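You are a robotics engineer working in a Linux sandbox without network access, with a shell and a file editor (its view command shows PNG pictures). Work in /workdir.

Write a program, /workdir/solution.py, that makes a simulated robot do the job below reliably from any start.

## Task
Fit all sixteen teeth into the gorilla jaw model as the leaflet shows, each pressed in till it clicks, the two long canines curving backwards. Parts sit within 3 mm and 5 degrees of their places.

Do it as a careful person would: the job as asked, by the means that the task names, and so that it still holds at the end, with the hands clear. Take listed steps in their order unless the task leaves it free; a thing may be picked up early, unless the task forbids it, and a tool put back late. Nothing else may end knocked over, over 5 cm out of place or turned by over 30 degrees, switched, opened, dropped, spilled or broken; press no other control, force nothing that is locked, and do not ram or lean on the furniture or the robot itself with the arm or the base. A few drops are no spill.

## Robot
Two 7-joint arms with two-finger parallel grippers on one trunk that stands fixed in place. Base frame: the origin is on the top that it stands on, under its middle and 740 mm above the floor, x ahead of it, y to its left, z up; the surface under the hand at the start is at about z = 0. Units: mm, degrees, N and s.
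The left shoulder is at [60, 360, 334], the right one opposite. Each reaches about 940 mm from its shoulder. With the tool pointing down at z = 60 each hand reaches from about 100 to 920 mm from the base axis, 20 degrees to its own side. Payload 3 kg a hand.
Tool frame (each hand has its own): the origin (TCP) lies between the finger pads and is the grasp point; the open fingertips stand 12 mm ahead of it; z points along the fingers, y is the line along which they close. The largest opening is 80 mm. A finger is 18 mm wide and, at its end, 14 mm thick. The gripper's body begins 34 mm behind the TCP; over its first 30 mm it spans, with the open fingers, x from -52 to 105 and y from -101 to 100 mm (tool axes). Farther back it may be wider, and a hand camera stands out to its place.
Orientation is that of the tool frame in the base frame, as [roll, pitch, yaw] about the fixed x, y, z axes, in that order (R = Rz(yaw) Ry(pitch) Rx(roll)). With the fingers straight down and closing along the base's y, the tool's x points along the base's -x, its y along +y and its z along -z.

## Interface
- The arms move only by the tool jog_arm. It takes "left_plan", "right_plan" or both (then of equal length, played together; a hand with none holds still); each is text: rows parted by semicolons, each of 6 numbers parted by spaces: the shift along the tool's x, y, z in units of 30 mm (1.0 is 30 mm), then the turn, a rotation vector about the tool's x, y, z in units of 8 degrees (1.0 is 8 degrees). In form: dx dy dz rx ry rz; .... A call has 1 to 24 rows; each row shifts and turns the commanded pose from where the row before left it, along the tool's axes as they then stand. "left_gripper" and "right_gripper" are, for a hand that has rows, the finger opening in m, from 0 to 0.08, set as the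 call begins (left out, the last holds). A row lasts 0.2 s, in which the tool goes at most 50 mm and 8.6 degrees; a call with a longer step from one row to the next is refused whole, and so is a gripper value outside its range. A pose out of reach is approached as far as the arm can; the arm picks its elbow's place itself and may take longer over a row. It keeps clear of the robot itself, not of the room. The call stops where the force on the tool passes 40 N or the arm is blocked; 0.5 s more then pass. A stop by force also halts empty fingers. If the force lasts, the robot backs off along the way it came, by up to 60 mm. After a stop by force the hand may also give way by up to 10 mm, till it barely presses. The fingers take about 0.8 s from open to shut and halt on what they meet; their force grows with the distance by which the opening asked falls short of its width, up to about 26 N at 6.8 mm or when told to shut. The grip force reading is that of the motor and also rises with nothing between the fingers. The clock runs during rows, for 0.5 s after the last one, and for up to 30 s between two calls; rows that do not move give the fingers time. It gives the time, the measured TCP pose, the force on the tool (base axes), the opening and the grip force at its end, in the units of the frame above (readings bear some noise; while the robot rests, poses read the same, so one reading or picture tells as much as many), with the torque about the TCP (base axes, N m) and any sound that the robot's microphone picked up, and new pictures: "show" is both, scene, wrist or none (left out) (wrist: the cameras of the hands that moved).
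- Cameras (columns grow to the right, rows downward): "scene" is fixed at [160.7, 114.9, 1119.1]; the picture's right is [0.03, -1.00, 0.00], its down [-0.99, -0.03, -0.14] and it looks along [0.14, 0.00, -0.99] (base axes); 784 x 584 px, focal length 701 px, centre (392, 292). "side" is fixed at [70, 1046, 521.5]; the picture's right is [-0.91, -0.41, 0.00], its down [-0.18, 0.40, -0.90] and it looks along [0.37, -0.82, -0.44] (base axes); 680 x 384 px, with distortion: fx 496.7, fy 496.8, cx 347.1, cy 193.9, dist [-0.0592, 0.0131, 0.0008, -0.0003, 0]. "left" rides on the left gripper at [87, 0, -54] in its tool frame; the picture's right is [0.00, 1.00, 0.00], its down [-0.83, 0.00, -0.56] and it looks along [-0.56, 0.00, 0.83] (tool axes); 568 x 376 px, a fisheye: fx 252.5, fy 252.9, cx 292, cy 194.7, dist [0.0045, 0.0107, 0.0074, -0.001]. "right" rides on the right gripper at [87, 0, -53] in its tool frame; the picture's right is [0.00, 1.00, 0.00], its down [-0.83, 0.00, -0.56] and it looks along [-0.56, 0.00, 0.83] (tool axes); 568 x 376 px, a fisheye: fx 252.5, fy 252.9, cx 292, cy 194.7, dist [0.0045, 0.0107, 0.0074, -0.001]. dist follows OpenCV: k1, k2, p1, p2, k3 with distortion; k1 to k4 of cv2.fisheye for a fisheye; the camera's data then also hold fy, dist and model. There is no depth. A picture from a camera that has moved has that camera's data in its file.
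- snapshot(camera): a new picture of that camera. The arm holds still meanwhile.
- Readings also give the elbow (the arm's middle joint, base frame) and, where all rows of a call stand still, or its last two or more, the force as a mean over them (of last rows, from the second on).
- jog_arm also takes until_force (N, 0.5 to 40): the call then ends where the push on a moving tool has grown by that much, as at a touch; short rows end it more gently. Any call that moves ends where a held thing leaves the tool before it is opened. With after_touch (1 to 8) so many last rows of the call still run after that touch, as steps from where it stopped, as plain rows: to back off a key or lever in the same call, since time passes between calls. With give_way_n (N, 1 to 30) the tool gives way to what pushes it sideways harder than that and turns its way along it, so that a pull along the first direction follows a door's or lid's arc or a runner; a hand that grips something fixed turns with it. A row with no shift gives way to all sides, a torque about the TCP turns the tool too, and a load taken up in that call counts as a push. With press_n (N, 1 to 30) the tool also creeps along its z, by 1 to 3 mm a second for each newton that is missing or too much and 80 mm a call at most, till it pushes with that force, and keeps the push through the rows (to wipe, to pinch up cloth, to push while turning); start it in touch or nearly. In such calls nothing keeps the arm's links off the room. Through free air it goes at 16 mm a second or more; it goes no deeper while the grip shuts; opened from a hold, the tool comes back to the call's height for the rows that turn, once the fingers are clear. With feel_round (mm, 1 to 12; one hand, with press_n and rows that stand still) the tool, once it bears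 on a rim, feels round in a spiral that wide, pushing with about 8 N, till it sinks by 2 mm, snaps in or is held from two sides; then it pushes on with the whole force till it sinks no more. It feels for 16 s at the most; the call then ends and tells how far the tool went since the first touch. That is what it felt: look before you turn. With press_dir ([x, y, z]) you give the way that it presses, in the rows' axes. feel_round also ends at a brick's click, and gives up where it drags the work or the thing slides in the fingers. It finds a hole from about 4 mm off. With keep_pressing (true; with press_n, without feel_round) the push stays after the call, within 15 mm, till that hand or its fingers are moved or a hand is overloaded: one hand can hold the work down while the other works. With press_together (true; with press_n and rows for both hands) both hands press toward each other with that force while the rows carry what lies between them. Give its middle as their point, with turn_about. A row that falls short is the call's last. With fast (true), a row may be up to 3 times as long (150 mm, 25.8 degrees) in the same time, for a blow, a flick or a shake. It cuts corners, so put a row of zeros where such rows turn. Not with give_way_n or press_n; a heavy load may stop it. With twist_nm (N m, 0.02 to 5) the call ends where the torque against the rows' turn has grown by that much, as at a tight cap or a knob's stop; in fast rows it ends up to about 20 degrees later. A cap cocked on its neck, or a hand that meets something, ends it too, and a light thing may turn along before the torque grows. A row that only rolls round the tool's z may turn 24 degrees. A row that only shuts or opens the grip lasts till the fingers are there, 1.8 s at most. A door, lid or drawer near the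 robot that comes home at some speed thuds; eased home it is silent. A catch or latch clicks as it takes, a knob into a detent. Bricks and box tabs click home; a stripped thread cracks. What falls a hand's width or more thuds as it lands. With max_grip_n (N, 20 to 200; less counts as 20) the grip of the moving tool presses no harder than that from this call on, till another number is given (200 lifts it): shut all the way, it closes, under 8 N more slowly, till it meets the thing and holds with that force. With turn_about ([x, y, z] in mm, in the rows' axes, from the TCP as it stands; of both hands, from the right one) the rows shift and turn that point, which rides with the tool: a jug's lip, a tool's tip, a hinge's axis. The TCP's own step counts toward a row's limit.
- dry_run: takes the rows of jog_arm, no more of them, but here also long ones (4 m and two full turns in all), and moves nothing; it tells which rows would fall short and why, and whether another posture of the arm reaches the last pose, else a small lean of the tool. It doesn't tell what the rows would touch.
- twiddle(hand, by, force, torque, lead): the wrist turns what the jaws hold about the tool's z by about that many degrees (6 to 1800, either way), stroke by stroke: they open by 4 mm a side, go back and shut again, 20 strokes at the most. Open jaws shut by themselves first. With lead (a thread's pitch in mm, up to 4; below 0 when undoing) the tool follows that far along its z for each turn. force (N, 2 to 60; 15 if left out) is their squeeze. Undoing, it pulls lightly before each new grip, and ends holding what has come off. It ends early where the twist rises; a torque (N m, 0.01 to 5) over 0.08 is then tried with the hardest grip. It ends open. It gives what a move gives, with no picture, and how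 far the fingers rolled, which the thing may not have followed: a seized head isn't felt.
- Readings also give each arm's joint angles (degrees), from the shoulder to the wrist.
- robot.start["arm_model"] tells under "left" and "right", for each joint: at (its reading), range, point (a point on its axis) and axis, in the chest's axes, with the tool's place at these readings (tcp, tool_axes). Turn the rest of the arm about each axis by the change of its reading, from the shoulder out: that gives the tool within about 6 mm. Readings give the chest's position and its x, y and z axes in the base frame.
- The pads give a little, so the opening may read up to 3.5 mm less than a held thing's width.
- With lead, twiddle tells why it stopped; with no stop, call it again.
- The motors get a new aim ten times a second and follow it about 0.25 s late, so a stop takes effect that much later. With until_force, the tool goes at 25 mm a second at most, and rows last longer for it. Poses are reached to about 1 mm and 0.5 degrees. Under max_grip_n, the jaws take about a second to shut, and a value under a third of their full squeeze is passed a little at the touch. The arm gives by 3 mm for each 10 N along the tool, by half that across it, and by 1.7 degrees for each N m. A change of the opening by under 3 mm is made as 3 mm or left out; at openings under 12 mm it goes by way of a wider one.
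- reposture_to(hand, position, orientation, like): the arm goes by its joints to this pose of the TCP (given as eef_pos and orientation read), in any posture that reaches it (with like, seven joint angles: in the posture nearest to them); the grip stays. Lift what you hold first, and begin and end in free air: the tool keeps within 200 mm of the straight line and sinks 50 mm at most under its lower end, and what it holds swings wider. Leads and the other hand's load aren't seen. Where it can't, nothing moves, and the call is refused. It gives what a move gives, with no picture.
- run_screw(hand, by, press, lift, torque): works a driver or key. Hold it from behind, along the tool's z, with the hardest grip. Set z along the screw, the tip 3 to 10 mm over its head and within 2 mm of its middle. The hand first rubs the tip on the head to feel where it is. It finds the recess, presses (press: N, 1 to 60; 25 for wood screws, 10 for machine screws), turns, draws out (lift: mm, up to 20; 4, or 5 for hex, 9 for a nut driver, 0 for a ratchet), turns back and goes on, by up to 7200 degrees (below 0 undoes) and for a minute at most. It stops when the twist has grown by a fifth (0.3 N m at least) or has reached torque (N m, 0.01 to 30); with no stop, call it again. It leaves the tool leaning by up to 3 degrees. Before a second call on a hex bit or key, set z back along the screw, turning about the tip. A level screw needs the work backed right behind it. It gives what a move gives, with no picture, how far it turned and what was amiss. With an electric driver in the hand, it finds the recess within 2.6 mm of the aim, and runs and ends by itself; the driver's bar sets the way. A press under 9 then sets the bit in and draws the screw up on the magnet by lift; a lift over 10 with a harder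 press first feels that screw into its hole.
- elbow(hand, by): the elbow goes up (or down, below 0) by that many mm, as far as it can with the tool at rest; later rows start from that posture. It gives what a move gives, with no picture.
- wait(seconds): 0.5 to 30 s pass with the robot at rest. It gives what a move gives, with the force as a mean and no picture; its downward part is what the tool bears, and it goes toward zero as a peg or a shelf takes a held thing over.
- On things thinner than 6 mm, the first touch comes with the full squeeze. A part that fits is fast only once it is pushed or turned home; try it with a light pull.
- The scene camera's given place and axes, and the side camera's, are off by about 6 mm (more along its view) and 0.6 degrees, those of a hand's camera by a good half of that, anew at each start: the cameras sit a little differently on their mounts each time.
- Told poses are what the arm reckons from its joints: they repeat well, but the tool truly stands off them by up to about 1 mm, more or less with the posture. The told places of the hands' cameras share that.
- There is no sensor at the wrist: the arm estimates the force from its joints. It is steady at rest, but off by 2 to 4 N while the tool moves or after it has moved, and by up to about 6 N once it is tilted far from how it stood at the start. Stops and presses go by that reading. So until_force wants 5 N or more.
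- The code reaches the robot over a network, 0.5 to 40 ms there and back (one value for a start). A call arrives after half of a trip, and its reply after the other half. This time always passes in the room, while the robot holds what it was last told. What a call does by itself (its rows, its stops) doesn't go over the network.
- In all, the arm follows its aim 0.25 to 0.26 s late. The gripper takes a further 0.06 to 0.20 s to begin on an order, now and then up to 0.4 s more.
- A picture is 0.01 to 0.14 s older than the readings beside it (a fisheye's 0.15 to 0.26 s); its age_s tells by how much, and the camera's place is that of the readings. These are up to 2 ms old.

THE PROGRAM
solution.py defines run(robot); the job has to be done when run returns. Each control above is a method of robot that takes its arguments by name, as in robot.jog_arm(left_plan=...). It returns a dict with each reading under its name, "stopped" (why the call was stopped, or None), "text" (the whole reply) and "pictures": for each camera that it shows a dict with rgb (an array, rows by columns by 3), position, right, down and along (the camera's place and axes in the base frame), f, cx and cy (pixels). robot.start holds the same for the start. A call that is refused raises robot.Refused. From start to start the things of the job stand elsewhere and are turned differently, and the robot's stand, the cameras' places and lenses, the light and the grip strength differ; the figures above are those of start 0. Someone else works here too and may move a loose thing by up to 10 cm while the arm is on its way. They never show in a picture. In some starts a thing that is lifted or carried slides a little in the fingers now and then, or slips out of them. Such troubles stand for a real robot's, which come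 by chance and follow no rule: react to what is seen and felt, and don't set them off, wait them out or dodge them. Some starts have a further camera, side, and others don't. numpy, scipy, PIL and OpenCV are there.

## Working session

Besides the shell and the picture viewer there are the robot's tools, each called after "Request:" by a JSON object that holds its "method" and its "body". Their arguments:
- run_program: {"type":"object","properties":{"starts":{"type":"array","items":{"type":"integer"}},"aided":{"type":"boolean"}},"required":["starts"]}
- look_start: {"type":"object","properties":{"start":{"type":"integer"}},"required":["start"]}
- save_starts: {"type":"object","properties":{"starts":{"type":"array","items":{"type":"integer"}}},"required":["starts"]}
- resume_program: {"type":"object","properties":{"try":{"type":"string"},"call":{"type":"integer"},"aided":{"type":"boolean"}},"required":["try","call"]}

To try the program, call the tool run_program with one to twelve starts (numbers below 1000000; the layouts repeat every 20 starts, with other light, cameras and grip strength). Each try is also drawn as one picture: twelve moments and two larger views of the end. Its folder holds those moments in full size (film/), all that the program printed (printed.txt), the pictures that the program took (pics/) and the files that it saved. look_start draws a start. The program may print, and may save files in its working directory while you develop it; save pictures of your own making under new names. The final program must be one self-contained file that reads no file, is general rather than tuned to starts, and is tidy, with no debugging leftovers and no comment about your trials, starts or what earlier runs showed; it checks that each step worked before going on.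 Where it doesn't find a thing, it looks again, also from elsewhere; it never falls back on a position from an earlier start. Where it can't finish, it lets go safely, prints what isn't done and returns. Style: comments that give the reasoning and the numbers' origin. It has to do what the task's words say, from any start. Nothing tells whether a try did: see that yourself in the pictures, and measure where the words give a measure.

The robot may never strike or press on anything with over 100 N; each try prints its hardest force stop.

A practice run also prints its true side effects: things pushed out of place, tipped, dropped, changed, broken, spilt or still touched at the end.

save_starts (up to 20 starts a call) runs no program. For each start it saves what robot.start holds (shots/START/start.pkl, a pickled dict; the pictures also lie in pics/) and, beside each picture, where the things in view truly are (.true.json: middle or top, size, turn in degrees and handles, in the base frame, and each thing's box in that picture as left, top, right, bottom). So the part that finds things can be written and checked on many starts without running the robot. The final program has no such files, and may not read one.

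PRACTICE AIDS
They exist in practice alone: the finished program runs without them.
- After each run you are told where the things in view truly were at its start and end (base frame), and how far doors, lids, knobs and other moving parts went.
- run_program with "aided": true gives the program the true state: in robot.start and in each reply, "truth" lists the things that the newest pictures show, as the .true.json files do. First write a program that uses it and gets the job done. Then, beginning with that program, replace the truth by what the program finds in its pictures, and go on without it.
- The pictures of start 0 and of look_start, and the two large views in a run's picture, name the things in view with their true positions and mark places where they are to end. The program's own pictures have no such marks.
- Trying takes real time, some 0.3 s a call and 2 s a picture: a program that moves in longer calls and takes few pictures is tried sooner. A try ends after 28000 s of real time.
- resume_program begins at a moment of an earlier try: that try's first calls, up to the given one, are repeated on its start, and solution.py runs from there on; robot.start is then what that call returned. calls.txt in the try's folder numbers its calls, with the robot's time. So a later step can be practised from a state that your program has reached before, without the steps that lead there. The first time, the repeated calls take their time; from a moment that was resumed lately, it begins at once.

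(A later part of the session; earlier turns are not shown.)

```bash
cd /workdir && cat src/e_arm.py src/f_world.py
```

```text
# ---------------------------------------------------------------- arms

# The hand as boxes in the tool frame, mirrored in y: x from, x to, y from, y to,
# z from, z to, and the berth that each keeps. The sizes are the robot's stated
# ones, with the outline that its cameras show of it. The fingers' y is counted
# from the pad's face.
FINGERS = np.array([[-9, 9, 0, 14.5, -8, 12.5, 1],
                    [-10, 10, 0, 21, -16, -8, 2],
                    [-11, 11, 0, 27, -34, -16, 2]], float)
HAND = np.array([[-20, 20, -102, 102, -110, -34, 3],     # body
                 [-52, -20, -17, 17, -80, -43, 3],       # block opposite the camera
                 [77, 98, -13, 13, -82, -47, 4],         # camera, in two steps
                 [98, 111, -13, 13, -82, -60, 4],
                 [20, 91, -13, 13, -100, -65, 4],        # its stalk
                 [-22, 22, -97, 97, -152, -110, 8],      # button pad and cable
                 [-46, 46, -46, 46, -290, -110, 10]], float)  # last link
CORNERS = np.array(list(itertools.product((0, 1), (2, 3), (4, 5))))
# Balls round the wrist, three places on the forearm and the elbow, berth included.
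LINK_SHARES = np.array([0, .25, .5, .75, 1])[:, None]
LINK_RADII = np.array([80, 100, 100, 90, 105])
TRAVEL = 145.  # TCP height for going about: a held root then clears the rami (94) and the canines


def hand_boxes(shut, gap):
    """The hand's boxes while the fingers move between two openings."""
    return np.vstack([FINGERS + np.array([0, 0, shut, gap, 0, 0, 0]) / 2, HAND])


def underside(boxes, R):
    """How far the hand, berths included, reaches below its TCP."""
    corners = boxes[:, CORNERS]
    heights = corners[..., 0] * R[2, 0] - abs(corners[..., 1] * R[2, 1]) + corners[..., 2] * R[2, 2]
    return (boxes[:, 6] - heights.min(1)).max()


def hand_room(obstacles, boxes, R, p):
    """Least room, beyond its berths, between the hand and obstacles (rows of x, y, z, radius).

    Nothing here overhangs, so where the hand has room it can also come straight down.
    """
    if underside(boxes, R) > p[2]:
        return -99.
    local = (obstacles[:, :3] - p) @ R
    near = (abs(local - (30, 0, -140)) - obstacles[:, 3:] < (110, 130, 180)).all(1)
    x, y, z = local[near].T[..., None]
    dx = np.maximum(np.maximum(boxes[:, 0] - x, x - boxes[:, 1]), 0)
    dy = np.maximum(np.maximum(boxes[:, 2] - abs(y), abs(y) - boxes[:, 3]), 0)
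    dz = np.maximum(np.maximum(boxes[:, 4] - z, z - boxes[:, 5]), 0)
    return (np.sqrt(dx * dx + dy * dy + dz * dz) - boxes[:, 6] - obstacles[near, 3:]).min(initial=20.)


def link_room(obstacles, balls):
    """The same for the wrist, the forearm and the elbow."""
    low = (balls[..., 2] - LINK_RADII).min()
    near = obstacles[obstacles[:, 2] + obstacles[:, 3] > low - 30]
    return (length(balls[..., None, :] - near[:, :3]) - LINK_RADII[:, None] - near[:, 3]).min(initial=low)


class Arm:
    """One arm: its kinematics, from the model that the robot gives, and its moves."""

    def __init__(self, robot, name, readings):
        self.robot, self.name, self.readings = robot, name, readings
        self.side = 1 if name == "left" else -1
        model = robot.start["arm_model"][name]
        chest_R, chest_p = np.array(readings["chest axes"]).T, np.array(readings["chest position"])
        self.zero = np.array(model["at"])
        self.low, self.high = np.array(model["range"]).T
        self.points = np.array(model["point"]) @ chest_R.T + chest_p
        self.axes = unit(np.array(model["axis"]) @ chest_R.T)
        self.cross = np.array([np.cross(np.eye(3), axis) for axis in self.axes])
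        self.tcp = chest_R @ model["tcp"] + chest_p
        self.tool = Rotation.from_matrix(chest_R @ np.array(model["tool_axes"]).T).as_matrix()
        self.shoulder = self.points[0]
        self.aim = self.pose()
        self.mount = np.zeros(6)  # how the hand camera truly sits, see View
        self.loaded = False       # whether it has shut on a tooth and not opened since
        self.clicks = 0           # how many the microphone has picked up during this arm's moves

    def read(self, name):
        return np.array(self.readings[f"{self.name}_{name}"], float)

    def pose(self):
        return Rotation.from_euler("xyz", self.read("orientation"), degrees=True).as_matrix(), self.read("eef_pos")

    def chain(self, q):
        """Tool poses, joint points and joint axes for many rows of joint angles."""
        angle = np.radians(q - self.zero)[..., None, None]
        steps = np.eye(3) + np.sin(angle) * self.cross + (1 - np.cos(angle)) * (self.cross @ self.cross)
        R, shift = np.tile(np.eye(3), (len(q), 1, 1)), np.zeros((len(q), 3))
        points, axes = np.empty((2, len(q), 7, 3))
        for i in range(7):
            points[:, i], axes[:, i] = R @ self.points[i] + shift, R @ self.axes[i]
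            R = R @ steps[:, i]
            shift = points[:, i] - R @ self.points[i]
        return R @ self.tool, R @ self.tcp + shift, points, axes

    def balls(self, q):
        points = self.chain(np.atleast_2d(q))[2]
        return points[:, 4:5] + LINK_SHARES * (points[:, 3:4] - points[:, 4:5])

    def strain(self, q):
        """A posture's cost and its slope: joints near their ends, or the elbow swung aside."""
        below, above = np.exp((self.low - q) / 10), np.exp((q - self.high) / 10)
        swing = np.array([0, 0, 1, 0, .3, 0, 0]) / 70 ** 2
        return (4 * (below + above) + swing * q * q).sum(-1), .4 * (above - below) + 2 * swing * q

    def postures(self, R, p):
        """Three first guesses for each tool pose: elbow up, and swung to either side."""
        q = np.repeat([[0., 0, 0, 130, 0, 50, 0], [-45, 25, 45, 130, -30, 40, 0],
                       [45, 25, -45, 130, 30, 40, 0]], len(p), 0)
        R, p = np.tile(R, (3, 1, 1)), np.tile(p, (3, 1))
        q[:, 0] -= self.side * bearing((p - 200 * R[:, :, 2] - self.shoulder).T)  # the arms mirror each other
        rest = self.chain(q)[0].transpose(0, 2, 1) @ R
        roll = -self.side * np.degrees(np.arctan2(rest[:, 1, 0] - rest[:, 0, 1], rest[:, 0, 0] + rest[:, 1, 1]))
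        middle = (self.low[6] + self.high[6]) / 2
        q[:, 6] = (roll - middle + 180) % 360 - 180 + middle
        return q

    def solve(self, R, p, near=None):
        """Joint angles and their strain (inf: out of reach) for many tool poses."""
        count = len(p)
        q = self.postures(R, p) if near is None else near
        R, p = np.tile(R, (len(q) // count, 1, 1)), np.tile(p, (len(q) // count, 1))
        for step in range(30):
            q = np.clip(q, self.low, self.high)
            now_R, now_p, points, axes = self.chain(q)
            error = np.hstack([(p - now_p) / 300, np.cross(now_R, R, axis=1).sum(2) / 2])
            J = np.concatenate([np.cross(axes, now_p[:, None] - points) / 300, axes], 2)
            # The spare joint is spent on easing the strain, save in the last steps.
            ease = np.clip(-12 * self.strain(q)[1], -.15, .15) * (step < 26)
            need = error - (ease[:, None] @ J)[:, 0]
            weights = np.linalg.solve(J.transpose(0, 2, 1) @ J + 1e-3 * np.eye(6), need[..., None])
            change = np.degrees((J @ weights)[..., 0] + ease)
            q = q + change / np.maximum(1, abs(change).max(1, keepdims=True) / 20)
        # The robot's own moves want a few degrees to spare in each joint.
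        good = (abs(error).max(1) < 2e-3) & (np.minimum(q - self.low, self.high - q).min(1) > 4)
        good &= (now_R * R).sum((1, 2)) > 2
        strain = np.where(good, self.strain(q)[0], np.inf).reshape(-1, count)
        best = strain.argmin(0)
        return q.reshape(-1, count, 7)[best, np.arange(count)], strain.min(0)

    def above(self, R, p):
        """The TCP's place at the height of travel. The arm can't fold its wrist nearer its shoulder than 345 mm."""
        out = (p - 210 * R[..., 2] - self.shoulder) * (1, 1, 0)
        short = np.maximum(345 - length(out), 0) * (p[..., 2] < TRAVEL - 1)
        return np.maximum(p + short[..., None] * unit(out), (-np.inf, -np.inf, TRAVEL))

    def note(self, reply, R, p):
        """Keep the readings and the commanded pose, from which the next rows start."""
        self.readings.update(reply)
        self.clicks += "snap" in str(reply.get("heard"))
        self.aim = self.pose() if reply["stopped"] else (R, p)
        return reply

    def move(self, R, p, step=30., gap=None, rest=0, **options):
        """Go straight to a pose, by step mm a row; gap sets the fingers as the move begins."""
        from_R, from_p = self.aim
        spin = turn_of(from_R.T @ R)
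        count = int(max(length(p - from_p) / step, length(spin) / 6)) + 1
        rows = [np.r_[(from_R @ turn(spin * i / count)).T @ (p - from_p) / 30, spin / 8] / count
                for i in range(count)] + [np.zeros(6)] * rest
        if gap is not None:
            options[f"{self.name}_gripper"] = float(np.clip(gap, 0, 80)) / 1000
        for first in range(0, len(rows), 24):
            plan = ";".join(" ".join(f"{v:.5f}" for v in row) for row in rows[first:first + 24])
            reply = self.note(self.robot.jog_arm(**{f"{self.name}_plan": plan}, **options), R, p)
            if reply["stopped"]:
                break
        return reply

    def shift(self, by, **options):
        return self.move(self.aim[0], self.aim[1] + by, **options)

    def grip(self, gap):
        self.shift(np.zeros(3), gap=gap, rest=4)  # a second of still rows, for the fingers
        return float(self.read("finger_gap"))

    def release(self, gap):
        self.grip(gap)
        self.loaded = False

    def holding(self):
        return self.loaded and self.read("finger_gap") > 8  # an incisor, the thinnest, reads 14

    def look(self):
        view = View(self.robot.snapshot(camera=self.name)["pictures"][self.name], self.mount)
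        gap = float(self.read("finger_gap"))
        finger = hand_boxes(gap, gap)[:len(FINGERS), :6].reshape(-1, 3, 2).transpose(0, 2, 1) + [[-2, 0, -2], [2, 3, 2]]
        view.hand = [(*self.pose(), np.vstack([finger, np.sort(finger * (1, -1, 1), 1)]))]
        return view

    def swing(self, q, pose=None):
        """Go to joint angles, in pieces so short that the robot's own way is the straight one."""
        start = self.read("joint angles")
        count = int((abs(q - start) / [50, 50, 60, 50, 90, 60, 170]).max()) + 1
        way = start + np.linspace(0, 1, count + 1)[1:, None] * (q - start)
        poses = list(zip(*self.chain(way)[:2]))
        poses[-1] = pose or poses[-1]
        for like, (R, p) in zip(way, poses):
            angles = Rotation.from_matrix(R).as_euler("xyz", degrees=True)
            try:
                reply = self.robot.reposture_to(hand=self.name, position=p.tolist(),
                                                orientation=angles.tolist(), like=like.tolist())
            except self.robot.Refused as refusal:
                raise Setback(f"the {self.name} arm can't go there: {refusal}")
            if self.note(reply, R, p)["stopped"]:
                raise Setback(f"the {self.name} arm was stopped: {reply['stopped']}")


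# ---------------------------------------------------------------- what is where

def padded(points, radius):
    return np.c_[points, np.full(len(points), radius)]


def post(x, y, radius, height):
    return padded(grid([x], [y], np.arange(0, height, 25)), radius)


JAW_SKIN = np.vstack([box_skin(*block, 5) for block in Jaw.BLOCKS])
RACK_SKIN = box_skin(*Rack.BLOCKS[0], 5)
# The scene camera's post, the arms' bases, and the low wall along the table's far edge.
FURNITURE = np.vstack([post(10, 0, 50, 900), post(25, 360, 115, 60), post(25, -360, 115, 60),
                       padded(grid([735, 785, 835, 885], np.arange(-800, 801, 25), [20, 60, 100]), 30)])


class World:
    """What the pictures have shown so far."""

    def __init__(self, jaw, racks, leaflet):
        self.jaw, self.racks, self.leaflet = jaw, racks, leaflet
        self.teeth = []    # loose ones, lying or standing
        self.strays = []   # x, y, z and radius of what may be a tooth but wasn't made out
        self.fitted = []   # sockets whose tooth has clicked
        self.span = [jaw.p[1], jaw.p[1]]  # from where to where in y the mat has been seen
        self.furniture, self.finder = FURNITURE, Finder()

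    def fitted_teeth(self):
        return [self.jaw.seated(socket) for socket in self.fitted]

    @property
    def fixtures(self):
        return [self.jaw, *self.racks]

    def widen(self, view):
        cells = grid(np.arange(-900, 901, 15), np.arange(200, 561, 15), [0])[:, [1, 0, 2]].reshape(-1, 25, 3)
        mat = (sample(view.shows["mat"], view.project(cells)) > .9) & view.frames(cells) & (view.sight(cells) > .4)
        seen = np.r_[self.span, cells[mat.sum(1) > 5, 0, 1]]
        self.span = [seen.min(), seen.max()]

    def on_table(self, points, margin=0.):
        """On the mat and before the wall, but off the arms' bases and the camera's post."""
        x, y = points[..., 0], points[..., 1]
        return ((x > 70) & (x < 760) & (y > self.span[0] + margin) & (y < self.span[1] - margin)
                & (np.hypot(x - 25, abs(y) - 360) > 130))

    def holder(self, tooth):
        """The fixture and the hole that a tooth stands in, if any."""
        for fixture in self.fixtures if tooth.tilt < 30 else ():
            for hole in fixture.holes:
                off = tooth.p - fixture.place([hole.x, hole.y, fixture.SEAT])
                if length(off[:2]) < 7 and -4 < off[2] < 14:
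                    return fixture, hole
        return None, None

    def empty(self, fixture, without=None):
        """Its holes that have no tooth in or on them."""
        parts = np.vstack([padded(t.skin(), 12) for t in self.teeth if t is not without]
                          + [np.reshape(self.strays, (-1, 4))])
        return [hole for hole in fixture.holes if hole not in self.fitted and not (
            length(parts[:, :3] - fixture.place([hole.x, hole.y, fixture.TOP + 6])) < parts[:, 3]).any()]

    def solids(self):
        """What may hide a tooth or a rim, for blocked()."""
        crowns = [(t.R, t.p, np.array([[np.r_[-t.shape.half, 0], np.r_[t.shape.half, 17]]]))
                  for t in self.fitted_teeth()]
        return [(rz(f.yaw), f.p, f.BLOCKS) for f in self.fixtures] + crowns

    def pale_solids(self):
        """What looks like a loose tooth and isn't: the rami, the fitted teeth, the leaflet."""
        rami = (rz(self.jaw.yaw), self.jaw.p, Jaw.BLOCKS[4:] + [[-4], [4]])
        board = (rz(self.leaflet.yaw) @ ry(30), self.leaflet.p, np.array([[[-12, -232, -30], [200, 232, 320]]]))
        return [rami, board] + [(t.R, t.p, np.array([[t.shape.vertices.min(0) - 2, t.shape.vertices.max(0) + 2]]))
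                                for t in self.fitted_teeth()]

    def floors(self, view, pixel):
        """Heights of what a tooth at this pixel may lie on."""
        tops = {0.} if not any(f.covers(view.on_level(pixel, f.BLOCKS[0, 1, 2]), -25) for f in self.fixtures) else set()
        for fixture in self.fixtures:
            tops |= {high[2] for low, high in fixture.BLOCKS[:4]
                     if inside(fixture.local(view.on_level(pixel, high[2] + 12))[:2], low, high, 5)}
        return sorted(tops) or [0.]

    def standing(self, view, pixel):
        """Teeth that could stand in a hole at this pixel; any kind in a hole that wasn't read."""
        guesses = []
        for fixture in self.fixtures:
            holes = [hole for hole in fixture.holes if hole not in self.fitted]
            if fixture is not self.jaw:
                unread = {tuple(place) for place in Rack.PLACES} - {(hole.x, hole.y) for hole in holes}
                holes += [Hole(kind, x, y, yaw) for x, y in unread for kind in ORDER for yaw in (0, 90)]
            seen = fixture.local(view.on_level(pixel, fixture.TOP + 12))[:2]
            guesses += [fixture.seated(hole, flip).moved(np.eye(3), proud * UP)
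                        for hole in holes if length(seen - (hole.x, hole.y)) < 20
                        for flip in ((0, 180) if hole.kind == "canine" else (0,)) for proud in (0, 3, 7)]
        return guesses

    def has_room(self, tooth):
        """No tooth reaches into a fixture but by its root into a hole, and none floats beside one."""
        skin, borne = tooth.skin()[(tooth.shape.skin[:, 2] > 0) | (tooth.tilt > 30)], not tooth.floor
        for fixture in self.fixtures:
            local = fixture.local(skin)[:, None]
            if ((local > fixture.BLOCKS[:, 0] + 4) & (local < fixture.BLOCKS[:, 1] - 4)).all(-1).any():
                return False
            borne |= any(high[2] == tooth.floor and inside(fixture.local(tooth.middle)[:2], low, high, 3)
                         for low, high in fixture.BLOCKS)
        return bool(borne)

    def obstacles(self, without=None):
        """Everything to keep clear of, as rows of x, y, z and radius."""
        teeth = [tooth for tooth in self.teeth + self.fitted_teeth() if tooth is not without]
        return np.vstack([self.furniture, padded(self.leaflet.place(Leaflet.FACE), 12),
                          padded(self.jaw.place(JAW_SKIN), .5), np.reshape(self.strays, (-1, 4))]
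                         + [padded(rack.place(RACK_SKIN), .5) for rack in self.racks]
                         + [padded(tooth.skin(), .5) for tooth in teeth])

    def take_in(self, view):
        """Bring the loose teeth up to date with a picture."""
        self.widen(view)
        solids, known = self.solids(), []
        for tooth in [t for t in self.teeth if view.frames(t.p, -30) and view.sight(t.p) > FAINT - .1]:
            plain, support = view.plain(tooth, solids), Sketch(view, tooth).support(view.evidence)[1]
            if plain > .8 and support < .15:  # it should show and doesn't: it has been moved
                self.teeth.remove(tooth)
            elif tooth.trust > .8 * view.sight(tooth.p) * plain ** 2 and (plain <= .8 or support > .45):
                known.append(tooth)  # this picture can't better it
        found, strays = self.finder.find(view, self, known)
        for tooth in found:
            same = [t for t in self.teeth if length(t.middle - tooth.middle) < 15 and t not in known]
            if tooth.trust > .6 or all(tooth.trust > .8 * t.trust for t in same):
                tooth.failures = max([t.failures for t in same], default=0)
                self.teeth = [t for t in self.teeth if t not in same] + [tooth]
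        self.strays = [s for s in self.strays if view.sight(s[:3]) < FAINT or not view.frames(s[:3], 30)
                       or blocked(view.p, s[None, :3], solids + view.hand)[0]] + strays
        self.strays = [s for s in self.strays if all(length(t.skin() - s[:3]).min() > 12 for t in self.teeth)]
        # A hole that a tooth hid from the start is of that tooth's kind.
        for rack, tooth in itertools.product(self.racks, [t for t in found if t.tilt < 30 and t.trust > .5]):
            x, y = place = Rack.PLACES[length(Rack.PLACES - rack.local(tooth.p)[:2]).argmin()]
            if length(place - rack.local(tooth.p)[:2]) < 5 and all((h.x, h.y) != (x, y) for h in rack.holes):
                rack.holes.append(Hole(tooth.kind, x, y, round((bearing(tooth.R[:, 0]) - rack.yaw) / 90) % 2 * 90))
```

```bash
cd /workdir && cat src/g_plan.py
```

```text
# ---------------------------------------------------------------- planning

HOVER = 50.  # a grip is aimed from a picture taken this much higher: over all loose teeth
PARK = np.array([380., 620., 330.])  # beside the racks and out of the scene camera's view


@dataclass(eq=False)
class Hold:
    """A way to hold a tooth: the tool's pose in the tooth's frame, and the width between the pads."""
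    R: np.ndarray
    p: np.ndarray
    width: float
    cost: float = 0.

    @classmethod
    def of(cls, tooth, R, p, cost):
        """The hold of a tool at this pose, once it is centred on what its pads will meet."""
        local = (tooth.shape.vertices @ tooth.R.T + tooth.p - p) @ R
        across = local[(abs(local[:, 0]) < 10) & (local[:, 2] < 12), 1]
        p = p + R[:, 1] * (across.max() + across.min()) / 2
        return cls(tooth.R.T @ R, (p - tooth.p) @ tooth.R, np.ptp(across), cost)

    def tool(self, tooth):
        return tooth.R @ self.R, tooth.R @ self.p + tooth.p

    def tooth(self, kind, R, p):
        return Tooth(kind, R @ self.R.T, p - R @ self.R.T @ self.p)


@dataclass(eq=False)
class Stop:
    """A pose to grip, let go or look from. Costs are in units of an awkward posture."""
    R: np.ndarray
    p: np.ndarray
    cost: float
    hold: Hold = None
    slack: float = 4.         # each finger opens by this much
    tooth: Tooth = None       # the tooth as it is, or is to be, at rest there
    fixture: Fixture = None
    hole: Hole = None
    drop: float = 0.          # it is let go this much higher
    way: np.ndarray = None    # the stroke that drags it from there
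    arm: Arm = None
    q: np.ndarray = None      # joint angles at the height of travel above it

    @property
    def gap(self):
        return self.hold.width + 2 * self.slack if self.hold else 80.

    def boxes(self):
        return hand_boxes(self.hold.width if self.hold else 80., self.gap)


def looking(point, distance, azimuth, slope):
    """The tool pose from which its camera, at (87, 0, -54) and turned by 34 degrees, looks at a point."""
    R = rz(azimuth) @ ry(slope - 56) @ DOWN
    return R, point - R @ (np.array([87, 0, -54]) + distance * np.array([-.56, 0, .83]))


def leaning_holds(tooth):
    """Across a lying crown, the hand leaning over from the crown's side with its camera up.

    The more it leans now, the less it has to lean the other way to stand the tooth
    up. Past 50 degrees the gripper's body meets the table.
    """
    heading = rz(bearing(tooth.R[:, 2]))
    for lean in range(20, 51, 5):
        R, p = heading @ ry(lean) @ DOWN, tooth.middle + 3 * heading[:, 0]
        p[2] = max(p[2] + 2, tooth.floor + underside(FINGERS, R) + .3)
        yield Hold.of(tooth, R, p, 1. * (lean > 45))


def upright_holds(tooth):
    """From behind a standing crown, closing across the row that it is meant for.

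    At 15 mm over the neck the fingertips stay 3 mm off the rack; a canine's tip
    also has to stay off the gripper's body. A shift along the row gives a
    neighbour room, for a finger is wider than an incisor.
    """
    height, across = 15.5 if tooth.kind == "canine" else 15., 0 if tooth.kind == "incisor" else 90
    for yaw, shift in itertools.product((across, across + 180), (0, -3, 3, -6, 6)):
        R = tooth.R @ rz(yaw) @ DOWN
        yield Hold.of(tooth, R, tooth.p + height * tooth.R[:, 2] + shift * R[:, 0], abs(shift) / 5)


def level_holds(tooth):
    """Any grip on a lying tooth in which the pads meet it squarely enough, just to move it."""
    skin = np.vstack([tooth.skin(), tooth.shape.vertices @ tooth.R.T + tooth.p])
    for yaw, lean in itertools.product(range(0, 360, 10), (0, 30)):  # leaning helps at the ends of the reach
        R = rz(bearing(tooth.R[:, 2]) + yaw) @ ry(lean) @ DOWN
        lowest = max(tooth.floor + underside(FINGERS, R) + .5, skin[:, 2].max() - 29)
        for shift, height in itertools.product(range(-20, 21, 4), (lowest, lowest + 6)):
            p = np.r_[tooth.middle[:2], height] + shift * unit(R[:, 0] * (1, 1, 0))
            local = (skin - p) @ R
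            local = local[(abs(local[:, 0]) < 10) & (local[:, 2] < 12)]
            if len(local) < 20:
                continue
            # Both contacts have to lie well within the pads and face each other; rubber holds a slope of 0.5.
            one, other = (local[side * local[:, 1] > (side * local[:, 1]).max() - .6][:, ::2] for side in (1, -1))
            one, other = (touch[(abs(touch[:, 0]) < 7) & (touch[:, 1] < 10.5)] for touch in (one, other))
            skew = length(one[:, None] - other).min(initial=99) / np.ptp(local[:, 1])
            if skew < .5 and 9 < np.ptp(local[:, 1]) < 72:
                yield Hold.of(tooth, R, p, 5 * skew + abs(shift) / 8 + 1.5 * abs(R[:, 1] @ tooth.R[:, 2]) + lean / 40)


def grips(tooth, holds):
    """With room for the error of a picture on either side, or with little of it where things are tight."""
    return [Stop(*hold.tool(tooth), hold.cost + cost, hold, slack, tooth)
            for hold in holds for slack, cost in ((5.5, 0), (2.5, 1.5))]


def rack_stops(seats, hold):
    """Where to let go so that the root is in a hole and the tooth drops the last few mm by itself."""
    for rack, hole, flip, cost in seats:
        seat = rack.seated(hole, flip)
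        back = -hold.tool(seat)[0][:, 2]
        lean = angle_between(back, UP)
        # The root's taper lets the tooth lean too, which spares the hand as much.
        for ease in (0, 7, 14) if lean > 20 else (0,):
            tooth = seat.turned(turn(ease * unit(np.cross(back, UP) + 1e-9)), seat.p)
            R, p = hold.tool(tooth)
            drop = max(3 + ease / 4, Rack.TOP + rack.p[2] + 1 + underside(hand_boxes(0, 40)[:3], R) - p[2])
            if drop < seat.shape.depth - 6:
                # Centre the part of the root that is just inside the rim.
                by = drop * UP + (drop + 2) * tooth.R[:, 2] * (1, 1, 0)
                yield Stop(R, p + by, cost + ease / 6 + drop / 8 + max(lean - ease - 30, 0) / 10,
                           hold, 4., seat, rack, hole, drop)


def spot_stops(spots, hold):
    return [Stop(*hold.tool(spot), cost, hold, 4., spot) for spot, cost in spots]


class Planner:
    """Picks, among the ways to make a move, the one with the most room and the easiest postures."""

    def __init__(self, world, arms):
        self.world, self.arms = world, arms
        self.chance = np.random.default_rng(0)
        self.parked = {}  # for each arm, the other one at rest, as obstacles
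        for arm, other in zip(arms, arms[::-1]):
            p = PARK * (1, other.side, 1)
            other.rest = Stop(DOWN, p, 0., arm=other, q=other.solve(DOWN[None], p[None])[0][0])
            hand = padded(p + grid([0], [-50, 50], [70]), 70)
            self.parked[arm] = np.vstack([np.c_[other.balls(other.rest.q)[0], LINK_RADII - 15], hand])

    def reachable(self, stops, arms, without=None):
        """The cheaper stops, once for each arm that can come down on them, with the cost of that added."""
        obstacles, result = self.world.obstacles(without), []
        rooms = [hand_room(obstacles, stop.boxes(), stop.R, stop.p) for stop in stops]
        stops = sorted((replace(stop, cost=stop.cost + np.exp(-room / 3))
                        for stop, room in zip(stops, rooms) if room >= 0), key=lambda stop: stop.cost)
        tall = obstacles[obstacles[:, 2] + obstacles[:, 3] > 45][::2]
        while stops and len(result) < 20:
            some, stops = stops[:250], stops[250:]
            result += [stop for arm in arms for stop in self.postured(some, arm, np.vstack([tall, self.parked[arm]]))]
        return result

    @staticmethod
    def postured(stops, arm, obstacles):
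        R, p = np.array([stop.R for stop in stops]), np.array([stop.p for stop in stops])
        # The stop itself, the place from which it is looked at, and the one where travel ends.
        hover, high = p + np.clip(TRAVEL - p[:, 2:], 0, HOVER) * UP, arm.above(R, p)
        low_q, low_strain = arm.solve(R, p)
        hover_q, hover_strain = arm.solve(R, hover, low_q)
        high_q, high_strain = arm.solve(R, high, hover_q)
        strain, balls = (low_strain + hover_strain + high_strain) / 3, np.array([arm.balls(low_q), arm.balls(high_q)])
        for i, stop in enumerate(stops):
            if strain[i] < 7 and link_room(obstacles, balls[:, i]) > 0 and all(
                    hand_room(obstacles, stop.boxes(), stop.R, way) > 0 for way in (high[i], (2 * hover[i] + high[i]) / 3)):
                yield replace(stop, cost=stop.cost + strain[i], arm=arm, q=high_q[i])

    def effort(self, stop):
        """A stop's cost with that of getting there, so that a plan stays unless there is a reason."""
        R, p = stop.arm.aim
        return stop.cost + min(length(turn_of(R.T @ stop.R)) / 20, 1) + min(length((p - stop.p)[:2]) / 40, 1)

    def best(self, stops, arms):
        return min(self.reachable(stops, arms), key=self.effort, default=None)

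    def onward(self, holds, targets, arms, tooth):
        """For each hold and arm, the cost of its best target."""
        puts = self.reachable([stop for hold in holds for stop in targets(hold)], arms, tooth)
        return {(put.hold, put.arm): put.cost for put in sorted(puts, key=lambda put: -put.cost)}

    def pairs(self, tooth, holds, targets, arms):
        """The grips on a tooth from which the same arm can go on to a target, with its cost added."""
        takes = sorted(self.reachable(grips(tooth, holds(tooth)), arms, tooth), key=self.effort)[:40]
        onward = self.onward(dict.fromkeys(take.hold for take in takes), targets, arms, tooth)
        # After a failure chance has a say, or the same plan would fail the same way.
        return [replace(take, cost=take.cost + onward[take.hold, take.arm] + tooth.failures * self.chance.random())
                for take in takes if (take.hold, take.arm) in onward]

    def socket_stops(self, kind, hold):
        """The next socket on either side. The camera should see it, past the teeth that are in."""
        jaw, solids = self.world.jaw, self.world.solids()
        free = [s for s in jaw.holes if s.kind == kind and s not in self.world.fitted]
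        for i, socket in enumerate(free):
            if all(np.hypot(socket.x - s.x, socket.y - s.y) > 35 for s in free[:i]):
                for flip in SHAPES[kind].flips:
                    seat = jaw.seated(socket, flip)
                    R, p = hold.tool(seat)
                    rim = jaw.place(hole_border(jaw, socket)[0]) + UP
                    hidden = blocked(p + R @ (87, 0, -54) + 42 * UP, rim, solids).mean()
                    yield Stop(R, p, 2 * hidden + i / 10, hold, 3.5, seat, jaw, socket)

    def seats(self, kind, without=None):
        """The empty rack holes from which some arm could take such a tooth to a socket, and at what cost."""
        seats = []
        for rack in self.world.racks:
            for hole in self.world.empty(rack, without):
                for flip in (0, 180) if hole.kind == kind else ():
                    if flip not in SHAPES[kind].flips[1:]:  # else it looks the same, and costs the same
                        cost = min((take.cost for take in self.deliveries(rack.seated(hole, flip))), default=np.inf)
                    seats.append((rack, hole, flip, cost))
        return [seat for seat in seats if seat[3] < np.inf]

    def deliveries(self, tooth):
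        return self.pairs(tooth, upright_holds, partial(self.socket_stops, tooth.kind), self.arms)

    def clearings(self, near, without=None):
        """The nearest places on the table with room all round for a tooth and the fingers."""
        obstacles, places = self.world.obstacles(without), grid(np.arange(200, 641, 30), np.arange(-660, 661, 30), [0])
        obstacles = obstacles[obstacles[:, 2] < 150][::3]
        room = (length(places[:, None, :2] - obstacles[:, :2]) - obstacles[:, 3]).min(1)
        cost = length(places[:, :2] - near[:2]) / 150 + np.maximum(90 - room, 0) / 20
        free = (room > 45) & self.world.on_table(places, 80) & ~np.any(
            [fixture.covers(places, 30) for fixture in self.world.fixtures], 0)
        return [(places[i], cost[i]) for i in np.argsort(cost) if free[i]]

    def spots(self, tooth):
        """Ways to lay a tooth on a clearing from which it can then be stood up with ease."""
        flat, seats, spots = tooth.moved(np.eye(3), -tooth.floor * UP), self.seats(tooth.kind, tooth), []
        options = [(replace(flat.turned(rz(heading), flat.middle), floor=0.), place, cost)
                   for place, cost in self.clearings(tooth.p, tooth)[:60:4] for heading in range(0, 360, 30)]
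        options = [(t.moved(np.eye(3), (place - t.middle) * (1, 1, 0)), cost) for t, place, cost in options]
        onward = self.onward(list(leaning_holds(tooth)), partial(rack_stops, seats), self.arms, tooth)
        for arm in self.arms:
            cost, hold = min(((cost, hold) for (hold, by), cost in onward.items() if by is arm),
                             key=lambda pair: pair[0] + pair[1].cost, default=(0, None))
            takes = self.reachable([Stop(*hold.tool(t), cost + more, hold, 12., t) for t, more in options]
                                   if hold else [], [arm], tooth)
            spots += [(take.tooth, take.cost) for take in sorted(takes, key=lambda take: take.cost)[:8]]
        return spots or options[::7]

    def drags(self, tooth):
        """Where to set the shut fingers on a tooth that they can't get round, and which way to draw it."""
        obstacles, skin = self.world.obstacles(tooth), tooth.skin()
        tree, shut = cKDTree(obstacles[:, :3]), Hold(np.eye(3), np.zeros(3), 0.)

        def room(way):
            apart, nearest = tree.query(skin + way)
            return (apart - obstacles[nearest, 3]).min()

        ways = [rz(heading) @ (40, 0, 0) for heading in range(0, 360, 15)]
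        ways = sorted((way for way in ways if min(room(share * way) for share in (.2, .4, .7, 1)) > 1.5),
                      key=lambda way: -room(way) - room(way / 4))[:3]
        top, stops = skin[skin[:, 2].argmax()], []
        for way, yaw, (x, y) in itertools.product(ways, range(0, 360, 30), grid([-5, 0, 5], [-8, 0, 8])):
            R = rz(bearing(way) + yaw) @ DOWN
            p = top + R @ (x, y, -10)  # the fingertips 2 mm lower than its top
            if all(hand_room(obstacles, hand_boxes(0, 0), R, p + share * way) > 0 for share in (.3, .6, 1)):
                stops.append(Stop(R, p, np.hypot(x, y) / 5 - room(way) / 10 + tooth.failures * self.chance.random(),
                                  shut, 0., tooth, way=way))
        return self.reachable(stops, self.arms, tooth)

    def route(self, arm, goal):
        """Joint angles to pass so that the hand stays high and clear: straight, else by a lifted detour."""
        start, boxes = arm.read("joint angles"), hand_boxes(0, 80)
        obstacles = self.world.obstacles()
        obstacles = np.vstack([obstacles[obstacles[:, 2] + obstacles[:, 3] > 45][::2], self.parked[arm]])

        def rooms(q):
            R, p = arm.chain(q)[:2]
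            return np.array([(hand_room(obstacles, boxes, *pose), link_room(obstacles, balls),
                              pose[1][2] - TRAVEL + 30) for *pose, balls in zip(R, p, arm.balls(q))])

        least = np.minimum(rooms(np.array([start, goal])).min(0) - 3, (12, 5, 10))
        for size in np.r_[0, np.linspace(.3, 1.6, 120)]:
            # Leaning the shoulder back and folding the elbow draws the hand up and in.
            aside = size * (self.chance.normal(size=7) * (8, 6, 8, 8, 8, 12, 0) + (0, -14, 0, 8, 0, 0, 0))
            way = [start, goal] if size == 0 else [start, *np.clip([start + aside, goal + aside],
                                                                   arm.low + 6, arm.high - 6), goal]
            legs = (np.linspace(a, b, int((abs(b - a) / (3, 3, 3, 3, 6, 6, 10)).max()) + 2) for a, b in zip(way, way[1:]))
            if all((rooms(leg) >= least).all() for leg in legs):
                return way[1:]
        raise Setback(f"the {arm.name} arm finds no clear way")
```

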